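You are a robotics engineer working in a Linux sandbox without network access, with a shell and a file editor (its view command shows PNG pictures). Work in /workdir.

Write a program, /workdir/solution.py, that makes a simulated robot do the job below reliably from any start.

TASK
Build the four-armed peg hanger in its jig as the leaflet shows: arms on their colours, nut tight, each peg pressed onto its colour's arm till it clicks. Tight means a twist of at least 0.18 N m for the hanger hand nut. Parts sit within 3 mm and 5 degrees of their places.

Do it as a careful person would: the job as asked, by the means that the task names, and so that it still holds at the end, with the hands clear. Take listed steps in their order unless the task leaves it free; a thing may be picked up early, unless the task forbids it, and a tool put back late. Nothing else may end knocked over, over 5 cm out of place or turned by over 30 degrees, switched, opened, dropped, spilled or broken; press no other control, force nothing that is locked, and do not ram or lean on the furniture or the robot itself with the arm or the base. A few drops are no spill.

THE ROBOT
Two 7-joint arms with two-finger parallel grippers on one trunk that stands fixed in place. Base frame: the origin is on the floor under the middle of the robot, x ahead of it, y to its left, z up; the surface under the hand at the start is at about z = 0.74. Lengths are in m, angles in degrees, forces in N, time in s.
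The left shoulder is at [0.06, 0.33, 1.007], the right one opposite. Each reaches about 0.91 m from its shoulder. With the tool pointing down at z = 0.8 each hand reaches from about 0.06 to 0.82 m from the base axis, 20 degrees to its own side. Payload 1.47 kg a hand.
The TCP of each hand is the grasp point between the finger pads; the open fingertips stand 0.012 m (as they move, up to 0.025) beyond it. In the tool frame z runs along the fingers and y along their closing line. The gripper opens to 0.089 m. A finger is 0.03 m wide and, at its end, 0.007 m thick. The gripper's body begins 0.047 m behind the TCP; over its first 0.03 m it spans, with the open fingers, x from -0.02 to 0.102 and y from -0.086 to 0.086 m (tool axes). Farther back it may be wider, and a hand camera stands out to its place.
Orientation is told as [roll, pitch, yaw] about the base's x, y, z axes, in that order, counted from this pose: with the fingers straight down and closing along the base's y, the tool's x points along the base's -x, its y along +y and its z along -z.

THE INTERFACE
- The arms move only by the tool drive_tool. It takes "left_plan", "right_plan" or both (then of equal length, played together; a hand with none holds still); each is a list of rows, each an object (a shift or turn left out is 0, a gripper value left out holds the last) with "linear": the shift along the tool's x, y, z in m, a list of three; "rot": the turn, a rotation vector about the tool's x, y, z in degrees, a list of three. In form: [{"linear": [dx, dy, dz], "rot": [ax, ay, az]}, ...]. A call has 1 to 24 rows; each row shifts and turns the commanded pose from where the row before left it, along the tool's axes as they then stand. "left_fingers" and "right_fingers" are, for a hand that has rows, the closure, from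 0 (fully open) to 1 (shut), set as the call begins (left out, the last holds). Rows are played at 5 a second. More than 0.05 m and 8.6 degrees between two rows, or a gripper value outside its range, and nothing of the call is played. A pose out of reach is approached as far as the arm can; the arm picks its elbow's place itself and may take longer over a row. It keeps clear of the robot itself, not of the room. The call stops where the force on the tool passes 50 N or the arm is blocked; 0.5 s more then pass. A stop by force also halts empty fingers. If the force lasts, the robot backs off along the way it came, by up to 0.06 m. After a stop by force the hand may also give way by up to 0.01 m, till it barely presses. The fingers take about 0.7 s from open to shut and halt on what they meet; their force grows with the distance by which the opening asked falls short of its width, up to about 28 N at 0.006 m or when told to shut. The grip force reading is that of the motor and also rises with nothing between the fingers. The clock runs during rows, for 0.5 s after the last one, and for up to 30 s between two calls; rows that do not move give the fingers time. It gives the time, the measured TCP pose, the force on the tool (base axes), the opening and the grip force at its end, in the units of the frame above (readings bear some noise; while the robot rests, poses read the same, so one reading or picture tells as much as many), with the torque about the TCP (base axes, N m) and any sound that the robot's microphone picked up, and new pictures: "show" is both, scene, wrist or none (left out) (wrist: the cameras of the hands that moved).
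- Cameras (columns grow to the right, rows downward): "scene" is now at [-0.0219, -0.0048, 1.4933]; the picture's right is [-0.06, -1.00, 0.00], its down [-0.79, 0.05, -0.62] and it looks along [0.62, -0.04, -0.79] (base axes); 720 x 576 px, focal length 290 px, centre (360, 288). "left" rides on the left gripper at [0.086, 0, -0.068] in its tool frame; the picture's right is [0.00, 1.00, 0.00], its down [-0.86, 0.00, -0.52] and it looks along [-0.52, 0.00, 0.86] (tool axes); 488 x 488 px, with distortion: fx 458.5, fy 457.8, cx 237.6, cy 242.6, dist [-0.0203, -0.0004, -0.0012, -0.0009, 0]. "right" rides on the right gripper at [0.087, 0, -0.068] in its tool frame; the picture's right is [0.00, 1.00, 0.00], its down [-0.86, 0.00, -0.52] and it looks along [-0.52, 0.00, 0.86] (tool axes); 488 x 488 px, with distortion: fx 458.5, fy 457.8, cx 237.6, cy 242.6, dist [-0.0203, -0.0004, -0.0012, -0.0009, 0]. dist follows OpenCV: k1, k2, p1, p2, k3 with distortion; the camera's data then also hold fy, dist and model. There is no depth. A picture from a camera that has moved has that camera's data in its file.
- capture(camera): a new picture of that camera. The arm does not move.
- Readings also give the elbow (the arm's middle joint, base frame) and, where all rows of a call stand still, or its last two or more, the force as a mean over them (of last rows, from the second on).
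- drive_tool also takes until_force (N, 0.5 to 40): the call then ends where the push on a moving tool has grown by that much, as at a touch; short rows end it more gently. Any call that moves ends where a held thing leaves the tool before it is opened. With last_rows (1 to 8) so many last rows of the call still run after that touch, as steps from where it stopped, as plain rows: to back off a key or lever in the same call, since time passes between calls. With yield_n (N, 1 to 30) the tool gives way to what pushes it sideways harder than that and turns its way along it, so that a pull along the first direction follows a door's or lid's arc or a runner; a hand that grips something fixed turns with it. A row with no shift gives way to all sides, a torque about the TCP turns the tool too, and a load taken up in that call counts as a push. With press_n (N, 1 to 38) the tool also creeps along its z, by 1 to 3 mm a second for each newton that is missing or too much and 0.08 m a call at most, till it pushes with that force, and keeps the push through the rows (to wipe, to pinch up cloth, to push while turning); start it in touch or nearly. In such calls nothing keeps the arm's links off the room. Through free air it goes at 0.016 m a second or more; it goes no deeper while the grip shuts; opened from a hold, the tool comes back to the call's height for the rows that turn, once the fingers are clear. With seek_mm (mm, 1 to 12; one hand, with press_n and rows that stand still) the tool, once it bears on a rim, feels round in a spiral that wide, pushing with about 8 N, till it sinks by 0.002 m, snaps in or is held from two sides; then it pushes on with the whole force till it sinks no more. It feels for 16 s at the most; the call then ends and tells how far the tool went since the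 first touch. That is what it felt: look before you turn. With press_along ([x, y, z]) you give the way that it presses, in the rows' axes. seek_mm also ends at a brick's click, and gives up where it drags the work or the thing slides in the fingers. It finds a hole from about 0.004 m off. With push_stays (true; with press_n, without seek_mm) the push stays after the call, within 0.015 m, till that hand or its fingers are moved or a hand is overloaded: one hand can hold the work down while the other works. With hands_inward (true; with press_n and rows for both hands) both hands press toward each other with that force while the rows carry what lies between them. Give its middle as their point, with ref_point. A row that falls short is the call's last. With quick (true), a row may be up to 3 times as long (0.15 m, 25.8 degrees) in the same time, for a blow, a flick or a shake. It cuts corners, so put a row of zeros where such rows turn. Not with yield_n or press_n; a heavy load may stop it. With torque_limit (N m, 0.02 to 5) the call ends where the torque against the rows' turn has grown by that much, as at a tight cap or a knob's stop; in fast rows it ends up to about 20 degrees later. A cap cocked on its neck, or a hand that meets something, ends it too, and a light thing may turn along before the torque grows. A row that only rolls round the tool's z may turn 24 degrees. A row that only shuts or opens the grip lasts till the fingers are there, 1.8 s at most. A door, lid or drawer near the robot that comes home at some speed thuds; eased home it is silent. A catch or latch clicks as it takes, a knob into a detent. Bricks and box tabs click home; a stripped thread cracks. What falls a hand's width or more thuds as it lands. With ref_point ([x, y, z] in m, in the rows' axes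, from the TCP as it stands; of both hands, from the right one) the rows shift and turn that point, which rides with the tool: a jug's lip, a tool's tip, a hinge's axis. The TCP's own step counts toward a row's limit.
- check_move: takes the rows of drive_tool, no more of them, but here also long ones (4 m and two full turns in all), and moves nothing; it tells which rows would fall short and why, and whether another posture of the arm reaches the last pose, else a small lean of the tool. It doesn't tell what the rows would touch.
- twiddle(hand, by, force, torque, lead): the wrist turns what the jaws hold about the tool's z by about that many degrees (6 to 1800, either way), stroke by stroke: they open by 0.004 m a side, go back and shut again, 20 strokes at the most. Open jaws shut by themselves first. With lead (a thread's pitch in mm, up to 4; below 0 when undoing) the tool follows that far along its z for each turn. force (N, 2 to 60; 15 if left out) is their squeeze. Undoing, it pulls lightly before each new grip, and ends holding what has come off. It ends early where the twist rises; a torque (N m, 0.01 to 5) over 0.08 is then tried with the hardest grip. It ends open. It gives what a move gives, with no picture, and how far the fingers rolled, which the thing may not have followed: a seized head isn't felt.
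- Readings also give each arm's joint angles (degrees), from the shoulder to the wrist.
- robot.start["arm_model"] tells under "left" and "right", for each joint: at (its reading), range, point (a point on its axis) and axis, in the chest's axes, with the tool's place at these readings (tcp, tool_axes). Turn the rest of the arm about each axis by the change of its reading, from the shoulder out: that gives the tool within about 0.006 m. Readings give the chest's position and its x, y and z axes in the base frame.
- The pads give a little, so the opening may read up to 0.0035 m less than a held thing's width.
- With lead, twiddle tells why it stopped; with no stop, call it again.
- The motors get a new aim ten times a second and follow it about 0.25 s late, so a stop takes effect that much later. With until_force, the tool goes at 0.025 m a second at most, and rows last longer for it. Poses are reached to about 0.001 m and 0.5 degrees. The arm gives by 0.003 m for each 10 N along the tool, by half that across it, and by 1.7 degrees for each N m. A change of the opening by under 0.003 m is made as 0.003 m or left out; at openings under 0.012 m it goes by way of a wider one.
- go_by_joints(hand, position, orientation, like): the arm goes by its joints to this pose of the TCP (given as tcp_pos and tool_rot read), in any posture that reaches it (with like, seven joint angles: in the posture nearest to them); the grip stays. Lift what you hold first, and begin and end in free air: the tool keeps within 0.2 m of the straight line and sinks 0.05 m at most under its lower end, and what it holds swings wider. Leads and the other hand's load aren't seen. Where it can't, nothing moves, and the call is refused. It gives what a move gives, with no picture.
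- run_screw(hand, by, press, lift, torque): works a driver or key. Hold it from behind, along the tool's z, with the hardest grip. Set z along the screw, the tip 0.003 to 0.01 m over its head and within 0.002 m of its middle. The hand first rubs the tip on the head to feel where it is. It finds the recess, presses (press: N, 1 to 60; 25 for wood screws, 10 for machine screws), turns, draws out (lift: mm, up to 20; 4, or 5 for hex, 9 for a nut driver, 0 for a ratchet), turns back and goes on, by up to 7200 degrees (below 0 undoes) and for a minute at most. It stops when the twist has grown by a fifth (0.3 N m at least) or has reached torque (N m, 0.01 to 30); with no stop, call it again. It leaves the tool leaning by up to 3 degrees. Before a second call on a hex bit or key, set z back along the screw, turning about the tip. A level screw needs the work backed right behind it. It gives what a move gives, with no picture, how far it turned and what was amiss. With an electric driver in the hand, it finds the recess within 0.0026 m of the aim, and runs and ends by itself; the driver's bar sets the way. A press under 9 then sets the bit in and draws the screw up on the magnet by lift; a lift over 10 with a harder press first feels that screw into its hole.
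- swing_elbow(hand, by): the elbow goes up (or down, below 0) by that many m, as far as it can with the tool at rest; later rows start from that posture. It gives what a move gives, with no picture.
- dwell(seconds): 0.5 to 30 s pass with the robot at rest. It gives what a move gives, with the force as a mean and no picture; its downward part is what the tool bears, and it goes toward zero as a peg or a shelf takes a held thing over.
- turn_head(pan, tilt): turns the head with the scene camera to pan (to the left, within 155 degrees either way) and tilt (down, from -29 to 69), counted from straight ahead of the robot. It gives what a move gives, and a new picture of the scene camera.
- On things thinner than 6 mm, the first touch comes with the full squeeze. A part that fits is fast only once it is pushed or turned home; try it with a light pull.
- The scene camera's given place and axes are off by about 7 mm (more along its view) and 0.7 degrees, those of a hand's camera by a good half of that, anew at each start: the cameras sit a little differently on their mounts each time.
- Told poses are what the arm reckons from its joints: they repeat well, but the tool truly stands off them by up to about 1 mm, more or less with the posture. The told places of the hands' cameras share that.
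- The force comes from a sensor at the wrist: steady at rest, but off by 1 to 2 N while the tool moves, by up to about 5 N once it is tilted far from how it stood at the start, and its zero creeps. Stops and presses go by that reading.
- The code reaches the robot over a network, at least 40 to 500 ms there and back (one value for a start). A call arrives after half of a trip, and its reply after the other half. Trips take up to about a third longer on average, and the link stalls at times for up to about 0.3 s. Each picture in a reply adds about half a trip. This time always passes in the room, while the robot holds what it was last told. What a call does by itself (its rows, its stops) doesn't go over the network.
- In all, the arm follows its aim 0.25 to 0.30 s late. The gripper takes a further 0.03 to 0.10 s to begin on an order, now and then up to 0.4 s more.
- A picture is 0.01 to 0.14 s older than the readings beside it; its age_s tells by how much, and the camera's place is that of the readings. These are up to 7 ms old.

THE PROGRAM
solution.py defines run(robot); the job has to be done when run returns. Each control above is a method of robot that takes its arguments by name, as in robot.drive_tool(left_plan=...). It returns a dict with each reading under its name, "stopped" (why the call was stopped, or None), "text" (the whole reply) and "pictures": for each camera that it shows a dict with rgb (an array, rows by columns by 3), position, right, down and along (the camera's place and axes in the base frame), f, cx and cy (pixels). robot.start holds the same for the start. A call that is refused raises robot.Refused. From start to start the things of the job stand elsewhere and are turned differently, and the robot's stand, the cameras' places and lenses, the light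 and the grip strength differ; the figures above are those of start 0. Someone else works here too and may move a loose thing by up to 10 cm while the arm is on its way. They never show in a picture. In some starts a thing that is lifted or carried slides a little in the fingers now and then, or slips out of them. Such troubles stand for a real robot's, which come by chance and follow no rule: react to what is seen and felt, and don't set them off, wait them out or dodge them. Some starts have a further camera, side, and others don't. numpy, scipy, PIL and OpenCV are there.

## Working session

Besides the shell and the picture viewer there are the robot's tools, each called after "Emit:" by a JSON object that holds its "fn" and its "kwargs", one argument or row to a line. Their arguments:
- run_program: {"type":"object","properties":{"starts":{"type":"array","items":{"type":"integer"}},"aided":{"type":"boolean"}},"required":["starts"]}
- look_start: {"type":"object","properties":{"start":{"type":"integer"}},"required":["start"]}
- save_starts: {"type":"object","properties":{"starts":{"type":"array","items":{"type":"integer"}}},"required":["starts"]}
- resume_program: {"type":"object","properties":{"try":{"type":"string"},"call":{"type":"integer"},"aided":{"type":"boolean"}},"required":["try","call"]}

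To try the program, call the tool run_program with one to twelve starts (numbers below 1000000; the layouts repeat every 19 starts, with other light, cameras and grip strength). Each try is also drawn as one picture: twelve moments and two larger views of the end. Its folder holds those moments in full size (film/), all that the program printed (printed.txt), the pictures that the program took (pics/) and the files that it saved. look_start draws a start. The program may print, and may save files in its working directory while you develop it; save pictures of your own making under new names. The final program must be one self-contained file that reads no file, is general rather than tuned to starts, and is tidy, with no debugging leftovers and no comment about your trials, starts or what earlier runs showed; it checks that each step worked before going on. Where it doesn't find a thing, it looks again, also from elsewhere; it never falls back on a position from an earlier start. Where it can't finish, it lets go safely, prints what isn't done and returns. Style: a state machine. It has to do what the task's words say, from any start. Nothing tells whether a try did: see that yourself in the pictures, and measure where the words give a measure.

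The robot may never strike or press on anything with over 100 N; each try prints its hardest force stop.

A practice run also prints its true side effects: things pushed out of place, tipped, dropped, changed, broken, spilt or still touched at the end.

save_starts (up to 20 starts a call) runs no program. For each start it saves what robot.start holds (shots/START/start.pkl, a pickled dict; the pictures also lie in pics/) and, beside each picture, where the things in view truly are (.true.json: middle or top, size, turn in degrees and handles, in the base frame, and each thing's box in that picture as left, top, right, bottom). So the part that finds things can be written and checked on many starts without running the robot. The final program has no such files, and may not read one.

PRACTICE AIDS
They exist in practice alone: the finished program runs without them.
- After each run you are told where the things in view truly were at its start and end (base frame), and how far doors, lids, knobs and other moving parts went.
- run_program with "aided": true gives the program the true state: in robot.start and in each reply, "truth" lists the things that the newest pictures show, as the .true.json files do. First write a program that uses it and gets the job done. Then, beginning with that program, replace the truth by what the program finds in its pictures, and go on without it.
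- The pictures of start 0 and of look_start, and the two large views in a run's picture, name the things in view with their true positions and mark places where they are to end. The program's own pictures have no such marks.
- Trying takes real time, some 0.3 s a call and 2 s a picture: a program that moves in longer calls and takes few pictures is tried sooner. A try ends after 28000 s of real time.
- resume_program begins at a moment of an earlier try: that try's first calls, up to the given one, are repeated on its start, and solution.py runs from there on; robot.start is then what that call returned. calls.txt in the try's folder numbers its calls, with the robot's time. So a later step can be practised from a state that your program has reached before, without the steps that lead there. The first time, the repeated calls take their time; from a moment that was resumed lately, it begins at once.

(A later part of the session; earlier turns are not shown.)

```bash
cd /workdir; cat src/c_robot.py src/e_world.py
```

```text
# ---------------------------------------------------------------- the robot

FULL_OPENING = 89 * MM
UPPER_ARM, FOREARM, FOREARM_KINK, WRIST_OFFSET, TOOL_LENGTH = 0.2977, 0.3512, np.radians(12.75), 0.076, 0.247
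ROW_SHIFT, ROW_TURN, CALL_ROWS = 0.045, 8.2, 24
PRESS_STEP, PRESS_STEPS, PRESS_FORCE = 4 * MM, 16, 44
PUSH_GIVE, SIDE_GIVE = 0.45 * MM, 0.2 * MM      # by how much the arm gives for each newton
WOUND, STUCK = 70, 140      # the winding from which an arm is unwound when it is empty, and even when it is not
OWN_SIDE = (-0.21, 0.5)     # how far a hand may go to its side of the jig's middle: clear of the other, over the table

# spare reach (m), the wrist's bend and the last joint's turn (degrees), and the elbow's height over the shoulder
Posture = namedtuple('Posture', 'spare bend twist elbow')


class Trouble(Exception):
    """A step did not go as it should."""


class Lost(Trouble):
    """The part is not as it was thought to be."""


class Dropped(Trouble):
    """The held part is no longer in the hand."""


TROUBLES = (Trouble, ValueError, IndexError, cv2.error)     # a fit to a poor picture may break down, too


def fingertip(opening):
    """How far the fingertips stand beyond the TCP."""
    return np.sqrt(0.055 ** 2 - (opening / 2 - 0.009) ** 2) - 0.030


def finger_pieces(opening):
    inner, tip = opening / 2 / MM, fingertip(opening) / MM
    return [np.concatenate([box((-half, half), (side * inner, side * (inner + thick)), [tip - up]) for half, up in outline])
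            for side in (1, -1) for thick, outline in ((7, [(16, 0), (16, 14)]), (13, [(11, 7.5), (16, 13), (16, 40)]))]


def knuckle_pieces(opening):
    inner, tip = opening / 2 / MM, fingertip(opening) / MM
    wide = 57 + 0.7 * inner
    return [np.concatenate([box((-half, half), [side * y], [z]) for y, z in outline])
            for side in (1, -1) for half, outline in (
                (15, [(inner, tip - 40), (inner + 13, tip - 40), (inner + 31, tip - 57), (inner + 5, tip - 70)]),
                (9, [(inner + 29, tip - 54), (wide, -39), (wide, -48), (52, -70), (20, -55)]))]


BODY = [np.concatenate([box((-24, 24), (-52, 52), [-46]), box((-38, 38), (-46, 46), [-150])]),
        box((-57, -30), (-17, 17), (-120, -78)), box((66, 104), (-20, 20), (-98, -47)),
        box((24, 66), (-8, 8), (-125, -47)), lathe([(54, -150), (54, -290)], sides=12)]


class Hand:
    """One arm: where its tool is, what it can reach, and its moves, all in the jig's frame."""

    def __init__(self, robot, name):
        self.robot, self.name = robot, name
        self.side = 1 if name == 'left' else -1
        self.reply = robot.start
        self.shoulder = np.add(robot.start['chest position'], robot.start['arm_model'][name]['point'][0])
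        self.jig = np.eye(4)            # the jig in the base frame, as this arm reckons it
        self.mount = np.eye(4)          # the true camera in the told camera's frame
        self.told_mount = np.eye(4)     # the told camera in the tool's frame
        self.offset = np.zeros(6)       # tool as told by the camera's data, less tool as told by the readings
        self.white_gain = np.ones(3)
        self.aim = self.told()
        self.clicked = False
        self.parked = False
        self.learn_mount([Picture(robot.start['pictures'][name], self)])

    def learn_mount(self, pictures):
        mounts = np.array([inverse(picture.told_tool) @ picture.told for picture in pictures])
        self.told_mount = frame(mounts[:, :3, 3].mean(0), Rotation.from_matrix(mounts[:, :3, :3]).mean().as_matrix())

    def reading(self, name):
        return self.reply[f'{self.name}_{name}']

    def told(self):
        rotation = Rotation.from_euler('xyz', self.reading('tool_rot'), degrees=True).as_matrix()
        return frame(self.reading('tcp_pos'), rotation) @ DOWN

    def corrected(self, pose, sign):
        rotation = Rotation.from_rotvec(sign * self.offset[3:]).as_matrix() @ pose[:3, :3]
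        return frame(pose[:3, 3] + sign * self.offset[:3], rotation)

    @property
    def pose(self):
        return inverse(self.jig) @ self.corrected(self.told(), 1)

    @property
    def aimed(self):
        return inverse(self.jig) @ self.corrected(self.aim, 1)

    @property
    def opening(self):
        return self.reading('grip_width')

    @property
    def force(self):
        return self.reading('force') @ self.jig[:3, :3]

    @property
    def camera(self):
        """The true camera in the tool's frame."""
        return self.told_mount @ self.mount

    def posture(self, poses):
        """How the arm stands at poses, with its elbow up."""
        poses = self.jig @ poses
        x, z = poses[..., :3, 0], poses[..., :3, 2]
        flange = poses[..., :3, 3] - TOOL_LENGTH * z - self.shoulder
        forearm = unit(flange * (1, 1, 0))
        for _ in range(5):
            outward = unit(forearm - dot(forearm, z)[..., None] * z)
            wrist = flange - WRIST_OFFSET * outward
            span = np.linalg.norm(wrist, axis=-1)
            fold = np.arccos(np.clip((span ** 2 + FOREARM ** 2 - UPPER_ARM ** 2) / (2 * span * FOREARM), -1, 1))
            rise = (np.arcsin(wrist[..., 2] / span) - fold - FOREARM_KINK)[..., None]
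            forearm = np.cos(rise) * unit(wrist * (1, 1, 0)) + np.sin(rise) * (0, 0, 1)
        bend = np.degrees(np.arccos(np.clip(dot(forearm, z), -1, 1)))
        twist = np.degrees(np.arctan2(dot(np.cross(outward, x), z), dot(outward, x)))
        elbow = wrist[..., 2] - FOREARM * np.sin(rise[..., 0] + FOREARM_KINK)
        return Posture(np.minimum(UPPER_ARM + FOREARM - span, span - 0.2), bend, twist, elbow)

    def strain(self, poses):
        """0 for an easy pose, growing toward the arm's limits, infinite beyond them."""
        spare, bend, twist, _ = self.posture(poses)
        tool, flange = self.side * poses[..., 1, 3], self.side * (poses[..., 1, 3] - TOOL_LENGTH * poses[..., 1, 2])
        inmost, outmost = np.minimum(tool, flange), np.maximum(tool, flange)
        nearness = [1 - spare / 0.04, 2 - spare / 0.006, (35 - bend) / 15, (abs(twist) - 140) / 25, 0.7 * inmost / OWN_SIDE[0]]
        cost = 2 * (np.clip(nearness, 0, None) ** 2).sum(0)
        within = (spare > 0.006) & (bend > 18) & (bend < 150) & (abs(twist) < 165)
        return np.where(within & (inmost > OWN_SIDE[0]) & (outmost < OWN_SIDE[1]), cost, np.inf)

    def call(self, control, **arguments):
        """Make a call that moves this hand, take in its readings and keep track of the commanded pose."""
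        try:
            self.reply = getattr(self.robot, control)(**arguments)
        except self.robot.Refused as refusal:
            self.aim = self.told()
            raise Trouble(f'a move was refused: {refusal}')
        heard = ' '.join(line for line in self.reply['text'].splitlines() if line.startswith('heard'))
        self.clicked |= 'snap' in heard or 'click' in heard
        stopped = self.reply['stopped']
        distance, angle = gap(self.aim, self.told())
        if stopped:
            self.aim = self.told()
        elif np.linalg.norm(self.reading('force')) < 3:
            self.aim = self.told() if distance > 6 * MM or angle > 3 or control == 'twiddle' else \
                self.aim @ nudge(0.35 * step_between(self.aim, self.told()))
        if stopped and 'left the tool' in stopped:
            raise Dropped('it left the fingers')
        return stopped

    def drive(self, poses, row_shift=ROW_SHIFT, rest=0, opening=None, **options):
        """Go through poses in straight steps, then rest for some rows. Tells why it stopped, or None."""
        aims = [self.aim]
        for pose in poses:
            start, goal = aims[-1], self.corrected(self.jig @ pose, -1)
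            distance, angle = gap(start, goal)
            count = int(max(distance / row_shift, angle / ROW_TURN)) + 1
            step = step_between(start, goal)
            aims += [start @ nudge(step * (index + 1) / count) for index in range(count)]
        aims += [aims[-1]] * rest
        if opening is not None:
            options[f'{self.name}_fingers'] = float(np.clip(1 - opening / FULL_OPENING, 0, 1))
        for first in range(0, len(aims) - 1, CALL_ROWS):
            part = aims[first:first + CALL_ROWS + 1]
            steps = [step_between(a, b).round(7) for a, b in zip(part, part[1:])]
            rows = [{'linear': step[:3].tolist(), 'rot': np.degrees(step[3:]).tolist()} for step in steps]
            self.aim = part[-1]
            stopped = self.call('drive_tool', **{f'{self.name}_plan': rows}, **options)
            if stopped:
                return stopped
        return None

    def move(self, poses, **options):
        """Go through poses in free air."""
        stopped = self.drive(poses, **options)
        if stopped or gap(self.pose, poses[-1])[0] > 12 * MM:
            raise Trouble(f'the {self.name} hand did not get where it was sent: {stopped}')

    def touch(self, goal, force, row_shift=4 * MM):
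        """Go straight toward a pose until the tool meets a force. Tells whether it did."""
        start = self.aim
        way = unit(self.jig[:3, :3] @ (goal - self.aimed)[:3, 3])
        if not self.drive([goal], row_shift=row_shift, until_force=force):
            return False
        self.aim = frame(way * dot(way, (self.told() - start)[:3, 3])) @ start
        return True

    def press(self, held, depth, first_force, unloaded):
        """Push a thing, whose pose is held, straight down step by step until it clicks; then ease off.

        It gets more than first_force only as it sinks, and goes no further than depth. The arm gives sideways and
        tilts under load, so each step also works off the tilt, the side force, and the drift along the thing's y.
        """
        start, tip, across, sideways = self.pose, held[:3, 3], held[:3, 1], np.zeros(3)
        for _ in range(PRESS_STEPS):
            moved = self.pose @ inverse(start)
            load, drift = self.force - unloaded, (moved @ held - held)[:3, 3]
            force = np.interp(-drift[2], (0.5 * MM, 2 * MM), (first_force, PRESS_FORCE))
            if self.clicked or load[2] > force or -drift[2] > depth:
                break
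            sideways = 0.4 * sideways + (SIDE_GIVE * load - 0.7 * dot(drift, across) * across) * (1, 1, 0)
            down = min(PRESS_STEP, (force - load[2]) * PUSH_GIVE + MM)
            step = nudge(np.r_[sideways - (0, 0, down), -0.8 * Rotation.from_matrix(moved[:3, :3]).as_rotvec()])
            if self.drive([frame(tip) @ step @ frame(-tip) @ self.aimed], rest=2):
                break
            tip = tip + step[:3, 3]
        self.drive([raised(self.pose, 0.5 * MM)], row_shift=8 * MM, rest=2)

    def lift_elbow(self):
        """Bring the elbow back up if it has swung out to the side."""
        sunk = self.shoulder[2] + self.posture(self.pose).elbow - self.reading('elbow')[2]
        if sunk > 0.025 and self.winding < WOUND:
            self.call('swing_elbow', hand=self.name, by=round(float(sunk), 3))

    @property
    def winding(self):
        """By how many degrees the joints have drifted toward a flipped shoulder or wrist, where they run into their ends."""
        angles = self.reading('joint angles')
        return max(abs(angles[0]) - 25, abs(angles[2]), 180 * (angles[5] < 0))

    def unwind(self, goal):
        """Go by the joints to a pose, in the plain posture. The way there has to be high in free air."""
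        self.aim, posture = self.jig @ goal, self.posture(goal)
        x, y, _ = self.aim[:3, 3] - self.shoulder
        like = np.array([-self.side * np.degrees(np.arctan2(y, x)), 0, 0, 110, 0, posture.bend, -self.side * posture.twist])
        orientation = Rotation.from_matrix((self.aim @ DOWN)[:3, :3]).as_euler('xyz', degrees=True)
        self.call('go_by_joints', hand=self.name, position=self.aim[:3, 3].tolist(), orientation=orientation.tolist(),
                  like=like.tolist())

    def grip(self, opening):
        self.drive([], rest=2, opening=opening)

    def settle(self, goal, tolerance=0.4 * MM):
        """Work off what is left of a move's error."""
        for attempt in range(4):
            distance, angle = gap(self.pose, goal)
            if distance < tolerance * (1 + attempt / 3) and angle < 0.3 + 0.05 * attempt:
                return
            error = step_between(self.pose, goal)
            self.drive([self.aimed @ nudge(0.6 * error) if attempt else goal], rest=1)

    def sweep(self, start, goal):
        """Poses along a straight move whose turn keeps the last joint inside its range."""
        tilt = swing(start[:3, 2], goal[:3, 2])
        tilted = frame(rotation=Rotation.from_rotvec(tilt).as_matrix() @ start[:3, :3])
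        short = heading(inverse(tilted) @ goal)
        wanted = self.posture(goal).twist - self.posture(start).twist
        roll = short + 360 * np.round((wanted - short) / 360)
        distance = np.linalg.norm(goal[:3, 3] - start[:3, 3])
        count = int(max(distance / ROW_SHIFT, np.hypot(roll, np.degrees(np.linalg.norm(tilt))) / ROW_TURN)) + 1
        return [frame(start[:3, 3] + share * (goal[:3, 3] - start[:3, 3]),
                      Rotation.from_rotvec(share * tilt).as_matrix() @ start[:3, :3]) @ turn('z', share * roll)
                for share in np.arange(1, count + 1) / count]

    def look(self):
        """A new picture from this hand's camera."""
        picture = Picture(self.robot.capture(camera=self.name)['pictures'][self.name], self)
        tool, told = picture.told @ inverse(self.told_mount), self.told()
        offset = np.r_[tool[:3, 3] - told[:3, 3], Rotation.from_matrix(tool[:3, :3] @ told[:3, :3].T).as_rotvec()]
        if np.linalg.norm(offset[:3]) < 5 * MM:
            self.offset = offset
        return picture


# ---------------------------------------------------------------- what lies where

FLAT = spread((3, 3, 0.2), (0.3, 0.3, 10))      # the doubt about a part that stands on a known level


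class Part:
    """A part of the hanger. pose is None while its place is unknown."""

    def __init__(self, shape, colour):
        self.shape, self.colour = shape, colour
        self.pose = None
        self.doubt = None       # standard deviations of the pose
        self.seat = None        # where it sits in the hanger, once it is there
        self.inspected = False  # whether the pose is good enough to plan a grasp
        self.last_seen = np.zeros(3)
        self.failed_grasps = []

    def __str__(self):
        return f'{self.colour} {self.shape.name}'

    def forget(self):
        if self.pose is not None:
            self.last_seen = self.pose[:3, 3]
        self.pose, self.seat, self.inspected = None, None, False

    def blocks(self):
        return [apply(self.pose, block) for block in self.shape.blocks]


def off_line(arm):
    """How far a seated arm's outer stud lies to the side of where it should."""
    return abs((inverse(arm.seat) @ arm.pose @ shift(STUDS[-1] * MM))[1, 3])


class World:
    """The jig, the leaflet and the parts, as far as they have been seen."""

    def __init__(self):
        self.arms = {colour: Part(ARM, colour) for colour in SEATS}
        self.hub, self.posts = Part(HUB, 'white'), Part(POSTS, 'wood')
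        self.hub.pose = self.posts.pose = np.eye(4)
        self.plate, self.nut = Part(PLATE, 'white'), Part(NUT, 'orange')
        self.pegs = [Part(PEG, colour) for colour in PEG_ORDER for _ in STUDS]
        self.parts = [*self.arms.values(), self.plate, self.nut, *self.pegs]
        self.leaflet = leaflet_points(shift(0.16), -0.45, 0.45)     # as near as it may stand, until it is seen

    def landmark(self, part):
        """What a part is put on, or next to."""
        return self.arms[part.colour] if part.shape is PEG else self.plate if part.shape is NUT else self.hub

    def seen(self, but=None):
        return [part for part in (self.hub, self.posts, *self.parts) if part.pose is not None and part is not but]

    def others(self, but=None):
        """Everything that may hide a part, as (colour, piece)."""
        return ([(None, piece) for piece in CENTRE + HUB_PINS]
                + [(colour, apply(turn('z', angle), box((13, 45), (-12, 12), (-6, 0)))) for colour, angle in SEATS.items()]
                + [(part.colour, block) for part in self.seen(but) for block in part.blocks()])

    def relief(self, but=None):
        relief = Relief([BOARD] + CENTRE + HUB_PINS + RACK_PINS)
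        for part in self.seen(but):
            relief.add(apply(part.pose, part.shape.skin))
        relief.add(self.leaflet)
        return relief

    def undercut(self, but):
        loose = [block for part in self.seen(but) if part in self.parts and part.seat is None for block in part.blocks()]
        undercut = Undercut([BOARD, STAND] + POST_BLOCKS + RACK_PINS + loose, self.relief(but))
        undercut.add(self.leaflet)
        return undercut

    def measure(self, part, guess, doubt, pictures, blinds=(), **options):
        return measure(part.shape, part.colour, guess, doubt, pictures, self.others(part) + list(blinds), **options)

    def pegs_on(self, arm):
        """The pegs that sit on an arm, from the hub outward."""
        pegs = [peg for peg in self.pegs if peg.colour == arm.colour and peg.seat is not None]
        return sorted(pegs, key=lambda peg: np.linalg.norm(peg.pose[:2, 3]))

    def follow(self, arm, pictures, blinds=()):
        """Measure how a seated arm has swung on its pins, taking its pegs along. Tells whether it was seen."""
        guess = arm.seat @ nudge(step_between(arm.seat, arm.pose) * (0.6, 1, 0, 0, 0, 1))
        fit = self.measure(arm, guess, spread((2, 2, 0.1), (0.1, 0.1, 4)), pictures, blinds, reaches=(24, 12, 6, 3, 2),
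                           axes=guess @ shift(np.mean(HOLES) * MM))
        if fit.support < 0.5 or fit.count < 25:
            return False
        change = level(fit.pose, 0) @ inverse(arm.pose)
        for part in [arm] + self.pegs_on(arm):
            part.pose = change @ part.pose
        return True

    def read_rack(self, pictures):
        """Take missing pegs from the rack's pins that are seen to bear one of their colour."""
        head = box((-3, 3), (-4, 0, 4), (20, 30, 40, 46, 52))
        for pose in RACK:
            if any(np.linalg.norm(part.pose[:3, 3] - pose[:3, 3]) < 15 * MM for part in self.seen()):
                continue
            views = [(picture, picture.project(apply(pose, head))) for picture in pictures]
            views = [(picture, pixels) for picture, pixels in views if picture.shows(pixels).all()]
            shares = {colour: sorted(picture.at(picture.masks[colour], pixels).mean() for picture, pixels in views)
                      for colour in SEATS}
            colour = max(shares, key=lambda colour: sum(shares[colour]))
            missing = [peg for peg in self.pegs if peg.pose is None and peg.colour == colour]
            if missing and len(views) > 1 and shares[colour][-2] > 0.7:
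                missing[0].pose, missing[0].doubt, missing[0].inspected = pose, FLAT, True

    def take_stock(self, pictures):
        """Find the loose parts anew in pictures of the whole table."""
        loose = [part for part in self.parts if part.seat is None]
        for part in loose:
            part.forget()
        self.read_rack(pictures)
        for part in loose:
            for clump in self.traces(part, pictures)[:4] if part.pose is None else ():
                middle = clump.mean(0)
                showing = [picture for picture in pictures if picture.shows(picture.project(middle[None]), 30).all()]
                showing.sort(key=lambda picture: np.linalg.norm(picture.camera[:3, 3] - middle))
                if showing and self.identify(part, clump, showing[:4]):
                    break

    def traces(self, part, pictures, around=None):
        """Clumps of a part's colour that no known thing explains, anywhere on the table or around a point."""
        if around is None:
            spacing, low, high = 4 * MM, SEARCH_FROM, SEARCH_TO
        else:
            spacing, low, high = 2.5 * MM, around[:2] - part.shape.size - 40 * MM, around[:2] + part.shape.size + 40 * MM
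        spots = np.stack(np.meshgrid(*map(np.arange, low, high, (spacing, spacing)), [0.0]), -1).reshape(-1, 3)
        leaflet = Relief([])
        leaflet.add(self.leaflet)
        spots = spots[leaflet.under(spots, 0) < TABLE_Z + 15 * MM]
        ground, top = Relief([BOARD]).under(spots, 0), self.relief(part).under(spots, 16 * MM)
        heights = np.arange(spacing / 2, 0.056 if part.shape is PEG else 0.03, spacing)[:, None, None] * (0, 0, 1)
        spots = np.concatenate([spots + ground[:, None] * (0, 0, 1), (spots + top[:, None] * (0, 0, 1))[top > -15 * MM]])
        points = (spots + heights).reshape(-1, 3).astype(np.float32)
        others = self.others(part)
        views = [(picture, *unexplained(picture, part.colour, others)) for picture in pictures]
        votes = carve(points, views)
        found = clumps(points, np.where(votes >= min(2, len(pictures)), votes, 0), spacing)
        return [clump for clump in found if 0.3 < np.ptp(clump, axis=0).max() / (2 * part.shape.size) < 1.7]

    def identify(self, part, clump, pictures):
        """Take a clump for a part if the part's outline fits it."""
        fit = recognise(part.shape, part.colour, clump, pictures, self.others(part))
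        if fit.support < 0.6 or fit.count < 40 or apply(fit.pose, part.shape.cloud)[:, 2].min() < TABLE_Z - 6 * MM:
            return False
        if part.shape is NUT and lean(fit.pose) > 90:
            fit = fit._replace(pose=fit.pose @ shift(z=2 * NUT.middle[2]) @ turn('x', 180))
        part.pose, part.doubt = fit.pose, spread(1, 2)
        ground = BOARD_Z if fit.pose[2, 3] > (BOARD_Z + TABLE_Z) / 2 else TABLE_Z
        if lean(fit.pose) < 7 and abs(fit.pose[2, 3] - ground) < 2.5 * MM:
            flat = self.measure(part, level(fit.pose, ground), FLAT, pictures)
            if flat.support > fit.support - 0.1:
                part.pose, part.doubt = flat.pose, FLAT
        return True
```

```bash
cd /workdir; cat src/f_plan.py
```

```text
# ---------------------------------------------------------------- choosing grasps

APPROACH = 45 * MM      # the last stretch to a part, along the fingers
SPARE_OPENING, RELEASE_OPENING = 14 * MM, 9 * MM        # more than a part's width
DARING = 20             # the cost of a grasp whose fingers may brush something
AMPLE = 20              # so many grasps to choose from are enough
SLIP_STEPS, SLIP_OPENING = 3, 6 * MM        # how a part that is laid down is let go
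LONGEST_PUSH = 50 * MM      # before the part is looked at again
RISK = 2 * MM           # the margin that is given up where room is scarce
PUSH_GAP = 2 * MM       # between the fingers and a part that they are about to push

# Ways to reach round a part, as room gets scarce: the spare opening, the margin that is given up, and the cost.
REACHES = [(SPARE_OPENING, 0, 0), (9 * MM, 0, 1), (5 * MM, 0, 4), (5 * MM, RISK, DARING)]

# pose is the tool in the held part's frame; askew tells that the jaws hold it by two edges, not by two faces;
# opening is that with which the part is approached, and approach the length of that stretch
Grasp = namedtuple('Grasp', 'pose width cost askew opening approach', defaults=[FULL_OPENING, APPROACH])
Option = namedtuple('Option', 'cost hand grasp')
Shove = namedtuple('Shove', 'hand grasp way')       # grasp is where the shut fingers begin
Pusher = namedtuple('Pusher', 'pose low right cost')        # low and right bound the fingertips


def grasps_at(axes, centre, depth, width, cost, pitches, askew=False):
    """Grasps from the z side of axes, closing along their y, with the fingertips depth (mm) beyond centre (mm)."""
    found = []
    for flip, pitch in itertools.product((0, 180), pitches):
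        tool = turn('y', pitch) @ turn('z', flip) @ DOWN @ shift(z=depth(abs(np.radians(pitch))) * MM - fingertip(width * MM))
        found.append(Grasp(shift(*np.multiply(centre, MM)) @ axes @ tool, width * MM, cost + (pitch / 35) ** 2, askew))
    return found


def above(height):
    """The depth that keeps the fingertips' corners no more than height (mm) under the centre, whatever the pitch."""
    return lambda pitch: (height - 15 * np.sin(pitch)) / np.cos(pitch)


def arm_grasps():
    """Grasps from all round an arm. Those from its sides keep between the studs."""
    found = []
    for roll in range(-180, 180, 10):
        axes, skew = turn('x', roll), abs((roll + 45) % 90 - 45)
        width, across = np.ptp(BAR @ axes[:3, 1]) / MM, abs(axes[1, 1]) > 0.8
        places = [(x, (x / 35) ** 2) for x in (0, -15, 15, -30, 30, -45, 45, -58, 58)] if across else \
            [(-36, 1), (-50, 2), (5.5, 2), (45.5, 3)]
        depths = [(3.2, 0)] if roll % 180 == 0 else [(5, 0), (1, 1), (-2, 3)] if skew == 0 else [(5, 0), (3, 1), (1.5, 3)]
        for (x, cost), (depth, extra) in itertools.product(places, depths):
            found += grasps_at(axes, (x, 0, 5), above(depth), width, cost + extra + 2 * (skew > 0),
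                               (0, 14, -14, 26, -26), skew > 0)
    return found


def round_grasps(centre, depths, width, pitches):
    return [grasp for yaw in range(0, 180, 15) for depth, cost in depths
            for grasp in grasps_at(turn('z', yaw), centre, depth, width, cost, pitches)]


def plate_grasps():
    """Grasps by the plate's boss and, to turn it over when it lies on that, by its rim."""
    undersides = [turn('zx', (yaw, 180)) @ shift(-3.5 * MM) for yaw in range(0, 360, 30)]
    return (round_grasps((0, 0, 9), [(above(3.4), 0)], 28, (0, 12, -12))
            + [grasp for axes in undersides for grasp in grasps_at(axes, (0, 0, 2), above(4), 84.5, 0, [49])])


def peg_grasps():
    """Grasps by a peg's flat sides, dearer where the camera would look straight down the peg.

    The others serve to move one that has fallen over: by its flat sides, by its legs, or by its head beyond the spring.
    """
    found = grasps_at(np.eye(4), (0, 0, 42), lambda pitch: 11, 12, 0, (-46, -37, -30, -22, -12, 0, 12, 22, 30, 37, 46))
    found = [grasp._replace(cost=grasp.cost + (max(0, grasp.pose[2, 0] - 0.25) / 0.16) ** 2) for grasp in found]
    pitches = (-40, -27, -14, 0, 14, 27, 40)        # toward the head
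    ways = [(0, height, pitch, 12) for height in (8, 24, 40) for pitch in pitches]
    ways += [(90, 14 - 0.4 * pitch, pitch, 26) for pitch in pitches] + [(90, 10, 40, 26), (90, 31, 40, 14), (90, 31, 46, 14)]
    for side, (yaw, height, pitch, width) in itertools.product((1, -1), ways):
        found += grasps_at(turn('z', yaw) @ turn('y', -90 * side), (0, 0, height), above(3.7), width, 6, [side * pitch])
    return found


GRASPS = {
    ARM: arm_grasps(),
    PLATE: plate_grasps(),
    NUT: round_grasps((0, 0, 8), [(above(5), 0), (above(1), 1)], 31, (0, 15, -15, 30, -30))
    + round_grasps((0, 0, 8), [(lambda pitch: 4, 1), (lambda pitch: 0, 2), (lambda pitch: -2, 4)], 31,
                   (30, -30, 45, -45, 60, -60, 75, -75)),
    PEG: peg_grasps()}

# the tool poses, and the openings, with which a peg that lies down can be taken by its head and stood up
RAISING = np.array([grasp.pose for grasp in GRASPS[PEG] if 129 < lean(grasp.pose) < 131 and grasp.pose[2, 3] > 50 * MM])
RAISING_OPENINGS = 14 * MM, 28 * MM

# How a part may be let go on the board: axes, its turns about them then, those at which it comes to rest, and the cost.
LAYINGS = {
    ARM: [('x', 0, 0, 0)] + [('x', side * tilt, side * rest, cost) for side in (1, -1) for tilt, rest, cost in (
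        (22, 0, 1), (40, 0, 2), (50, 0, 4), (90, 90, 15), (102, 90, 16), (137, 137, 30))],
    PLATE: [('x', 0, 0, 0), ('x', 20, 0, 3)] + [('zx', (spin, 81), (spin, 0), 20) for spin in range(0, 360, 30)],
    NUT: [('x', 0, 0, 0), ('x', 20, 0, 3), ('x', 40, 0, 5)],
    PEG: [('x', 0, 0, 0)] + [(axis, side * tilt, side * tilt, 20) for side in (1, -1) for axis, tilt in (('x', 90), ('y', 95))]}
DROPS = [(2 * MM, 0), (6 * MM, 5), (15 * MM, 40)]       # from how high, where the gripper is in the way, and the cost


def rolled(grasp, opening):
    """An askew grasp on an arm, after the jaws have rolled the arm as far as their opening shows."""
    for roll in sorted(range(-60, 61), key=abs):
        pose = frame(ARM.middle) @ turn('x', roll) @ frame(-ARM.middle) @ grasp.pose
        if np.ptp(BAR @ pose[:3, 1]) < opening + 0.6 * MM:
            return grasp._replace(pose=pose, width=opening)
    return grasp


def backed(poses, distance=APPROACH):
    return poses @ shift(z=-distance)


def slipped(poses, steps):
    """Tool poses after steps that open the fingers by SLIP_OPENING each, and slide the lower one out level."""
    poses, rise = poses.copy(), poses[..., 2:3, 1]
    poses[..., :3, 3] += steps * np.concatenate([-10 * MM * rise * poses[..., :2, 1], SLIP_OPENING / 2 * abs(rise)], -1)
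    return poses


def effort(hand, poses):
    """The cost of holding the tool in poses."""
    tilt = 180 - lean(poses)
    return hand.strain(poses) + np.where(tilt < 52, (tilt / 30) ** 2, np.inf)


def access(hand, poses, openings, relief, risk=0.0, approach=APPROACH):
    """The cost of working at poses: within reach, free at the openings, and at the last one on the way in."""
    costs = effort(hand, poses) + hand.strain(backed(poses, approach)) / 4
    checks = [(each, 0, relief) for each in openings] + [(openings[-1], approach, relief.whole)]
    for opening, back, things in checks + [(openings[-1], back, relief) for back in np.arange(0.3 * APPROACH, approach - 0.02, 0.02)]:
        left = np.flatnonzero(costs < np.inf)
        costs[left[Gripper(opening).room(things, backed(poses[left], back), -risk) < 0]] = np.inf
    left = np.flatnonzero(costs < np.inf)
    costs[left[Gripper(openings[-1]).room(relief, poses[left], 4 * MM) < 0]] += 1.5
    return costs


def alike(first, second):
    """Whether two grasps hold a part at the same place, or at its mirror image."""
    return first.width == second.width and np.linalg.norm(abs(first.pose[:3, 3]) - abs(second.pose[:3, 3])) < 6 * MM


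def pick_options(hands, part, relief, pose=None):
    """Every grasp with which a hand can take a part where it lies, or in another pose, the cheapest first."""
    options, by_width = [], {}
    for grasp in GRASPS[part.shape]:
        failures = sum(alike(grasp, failed) for failed in part.failed_grasps)
        by_width.setdefault(round(grasp.width, 3), []).append(grasp._replace(cost=grasp.cost + 4 * failures))
    for hand, (width, grasps) in itertools.product(hands, by_width.items()):
        poses = (part.pose if pose is None else pose) @ np.array([grasp.pose for grasp in grasps])
        left = np.flatnonzero(effort(hand, poses) < np.inf)
        for spare, risk, extra in REACHES:
            costs = access(hand, poses[left], (width, width + spare), relief, risk) + extra + hand.parked / 2
            options += [Option(cost + grasps[index].cost, hand, grasps[index]._replace(opening=width + spare))
                        for cost, index in zip(costs, left) if cost < np.inf]
            left = left[costs == np.inf]
    return sorted(options, key=lambda option: option.cost)


def pushers():
    """Tool poses whose shut fingers reach a little under the origin, with their front at it, to push along y."""
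    fingers, found = surface_points(finger_pieces(0), 1.5 * MM), []
    for way, tilt, depth in itertools.product(range(0, 360, 30), (0, 12, 24, 36, 49), (7, 5, 3.5)):
        for spin in {0, 90, 180, 270, -way % 360, (180 - way) % 360} if tilt else {0}:
            tool = turn('ZYZ', (way, tilt, spin)) @ DOWN
            tips = apply(tool, fingers)
            tips = tips[tips[:, 2] < tips[:, 2].min() + depth * MM]
            front = tips[tips[:, 1] > tips[:, 1].max() - 2 * MM, 0]
            origin = np.r_[front.mean(), tips[:, 1:].max(0)]
            found.append(Pusher(frame(-origin) @ tool, tips.min(0) - origin - MM, tips[:, 0].max() - origin[0] + MM,
                                7 - depth + 4 * (1 - np.ptp(front) / (32 * MM))))
    return found


PUSHERS = pushers()


def pushes(part, axes):
    """The poses from which the pushers push a part along the y of axes."""
    place = inverse(axes) @ part.pose
    bulk = apply(place, surface_points(part.shape.blocks, 4 * MM))
    top = bulk[abs(bulk[:, 0]) < 12 * MM, 2].max()
    x, y, z = apply(place, part.shape.skin).T
    rears = [y[(x > low[0]) & (x < right) & (z > top + low[2])].min(initial=0) for _, low, right, _ in PUSHERS]
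    return np.array([axes @ shift(0, rear - PUSH_GAP, top) @ pusher.pose for rear, pusher in zip(rears, PUSHERS)])


def choice(options):
    """How wide a choice of grasps there is, up to an ample one."""
    return min(AMPLE, sum(1 if option.cost < DARING else 0.1 for option in options))


def strokes(hands, part, relief, axes, lever, distances, approach):
    """Shoves along the y of axes, whose origin is lever from the part's middle, as (distance, pose of the part, shove).

    Where the fingers can't go the whole distance, the shove covers the first stretch of it.
    """
    poses, ahead, shove = pushes(part, axes), axes[:3, 1], None
    totals = np.array([access(hand, poses, [0], relief, RISK, approach) for hand in hands]) + [each.cost for each in PUSHERS]
    for distance in np.multiply(distances, MM):
        angle = np.degrees(distance * np.cross(lever, ahead)[2] / (dot(lever, lever) + part.shape.size ** 2 / 3))
        pose = axes @ shift(y=distance) @ turn('z', angle) @ inverse(axes) @ part.pose
        for hand, row in zip(hands, totals):
            left = np.flatnonzero(row < np.inf)
            row[left] += access(hand, frame((distance + PUSH_GAP) * ahead) @ poses[left], [0], relief, RISK, approach) / 4
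        if totals.min() < np.inf and distance < LONGEST_PUSH:
            side, index = np.unravel_index(totals.argmin(), totals.shape)
            shove = Shove(hands[side], Grasp(inverse(part.pose) @ poses[index], 0, 0, False, 0, approach), distance * ahead)
        elif not shove or np.linalg.norm(shove.way) < 9 * MM:
            return
        if abs(angle) > 60 or relief.room(pose, part.shape.cloud, 2 * MM) < -3 * MM:
            return
        yield distance, pose, shove


def best_shove(hands, part, relief, present):
    """How to push a part over the table toward where the choice of grasps is widest; None unless that beats the present one.

    A short push square to the part is tried first. Else it may go any way or turn the part by an end, and the fingers may
    reach in under the hanger. Where no push leads to a grasp, the longest is better than none.
    """
    points = apply(part.pose, part.shape.cloud)
    length = np.linalg.svd((points - points.mean(0))[:, :2], full_matrices=False)[2][0]
    middle = shift(*points.mean(0)[:2]) @ turn('z', np.degrees(np.arctan2(length[1], length[0])))
    square = [(0, angle) for angle in range(0, 360, 90)]
    others = [(0, angle) for angle in range(0, 360, 30) if part.shape is not ARM or angle % 180 not in (60, 120)]
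    if part.shape is ARM or part.shape is PEG and lean(part.pose) > 45:
        others += itertools.product(np.multiply((0.75, -0.75), part.shape.size), (0, 30, 150, 180, 210, 330))
    best, most = None, 1.5 * present
    for approach, ways, distances in ((APPROACH, square, (3, 4.5, 6, 8, 11, 16, 26)),
                                      (2 * APPROACH, others, (10, 20, 32, 46, 62, 80, 100, 125, 150))):
        for offset, angle in ways if best is None else ():
            axes = middle @ shift(offset) @ turn('z', angle)
            for distance, pose, shove in strokes(hands, part, relief, axes, offset * middle[:3, 0], distances, approach):
                stroke = np.linalg.norm(shove.way)
                share = (0.85 if offset or angle % 90 else 1) * (1 - 2 * distance) * min(1, 0.5 + stroke / distance)
                if AMPLE * share <= most:
                    break
                merit = share * choice(pick_options(hands, part, relief.whole, pose)) + 0.1 * stroke * (ways is others)
                if merit > most:
                    best, most = shove, merit
    return best


def is_square(grasp):
    """Whether a grasp holds a peg from above by its flat sides."""
    return lean(grasp.pose) > 132 and abs(grasp.pose[1, 1]) > 0.9


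def best_seat(hand, part, grasp, seats, relief):
    """The cost and the pose of the best of the seats for a part in a grasp."""
    if grasp.askew or part.shape is NUT and lean(grasp.pose) < 176 or part.shape is PEG and not is_square(grasp):
        return np.inf, None
    costs = access(hand, seats @ grasp.pose, (grasp.width, grasp.width + RELEASE_OPENING), relief)
    return costs.min(), seats[costs.argmin()]


def direct_option(part, options, seats, relief):
    """The option that takes a part to a seat most easily, with the whole cost; or None."""
    best = None
    for option in options:
        if best and option.cost >= best.cost:
            break
        cost = option.cost + best_seat(option.hand, part, option.grasp, seats, relief)[0]
        if cost < (best.cost if best else np.inf):
            best = option._replace(cost=cost)
    return best


def stopovers(hands, part, seats, relief):
    """Poses in which a part may be let go on a free spot of the board, and the cost of going on from each.

    From there it is to go to its seat or, if it is a peg that lies down, to be stood up.
    """
    shape = part.shape
    seating = [(hand, np.array([grasp.pose for grasp in GRASPS[shape] if grasp.cost < 2
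                                and best_seat(hand, part, grasp, seats, relief)[0] < np.inf])) for hand in hands]
    raising = [(hand, RAISING if shape is PEG else ()) for hand in hands]
    spots = np.array([shift(x, y, BOARD_Z) @ turn('z', yaw) for x in np.arange(-0.12, 0.12, 0.03)
                      for y in np.arange(-0.33, 0.34, 0.03) for yaw in range(0, 360, 30)])
    poses, costs = [], []
    for axis, tilt, rest, cost in LAYINGS[shape]:
        let_go, rested = (raised(tilted, -apply(tilted, shape.cloud)[:, 2].min())
                          for tilted in (turn(axis, angle) @ frame(-shape.middle) for angle in (tilt, rest)))
        pivot = shape.cloud[[apply(let_go, shape.cloud)[:, 2].argmin()]]
        let_go = shift(*(apply(rested, pivot) - apply(let_go, pivot))[0, :2]) @ let_go
        fallen = lean(rested) > 45
        placed = apply(spots @ rested, shape.cloud[::4])
        on_board = ((placed[..., :2] > BOARD[0, :2] + 12 * MM) & (placed[..., :2] < BOARD[-1, :2] - 12 * MM)).all((1, 2))
        free = spots[on_board & (relief.under(placed, 26 * MM).max(1) < BOARD_Z + MM)]
        further = np.full(len(free), 12.0)
        for hand, grasps in raising if fallen else seating:
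            if len(grasps) and len(free):
                tools = (free @ rested)[:, None] @ grasps
                handiest = tools[np.arange(len(free)), effort(hand, tools).argmin(1)]
                further = np.minimum(further, access(hand, handiest, RAISING_OPENINGS, relief) if fallen else effort(hand, handiest))
        cramped = relief.under(apply(free, shape.middle[None])[:, 0], 76 * MM) > -40 * MM
        poses.append(free @ let_go)
        costs.append(cost + further + 3 * cramped)
    return np.concatenate(poses), np.concatenate(costs)


def best_stopover(hand, grasp, poses, costs, relief):
    """The cost and the pose of the best of the stopovers for a part in a grasp."""
    ranks = costs + effort(hand, poses @ grasp.pose)
    order = np.argsort(ranks)[:np.isfinite(ranks).sum()]
    order = order[np.unique(np.geomspace(1, len(order), 150).astype(int)) - 1] if len(order) else order
    best = np.inf, None
    for drop, extra in DROPS:
        if len(order) and ranks.min() + extra < best[0]:
            places = raised(poses[order], drop)
            tools = places @ grasp.pose
            totals = (costs[order] + extra + access(hand, tools, (grasp.width, grasp.width + 4 * MM), relief) / 2
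                      + access(hand, slipped(tools, SLIP_STEPS), [grasp.width + SLIP_STEPS * SLIP_OPENING], relief) / 2)
            best = min(best, (totals.min(), places[totals.argmin()]), key=lambda each: each[0])
    return best
```

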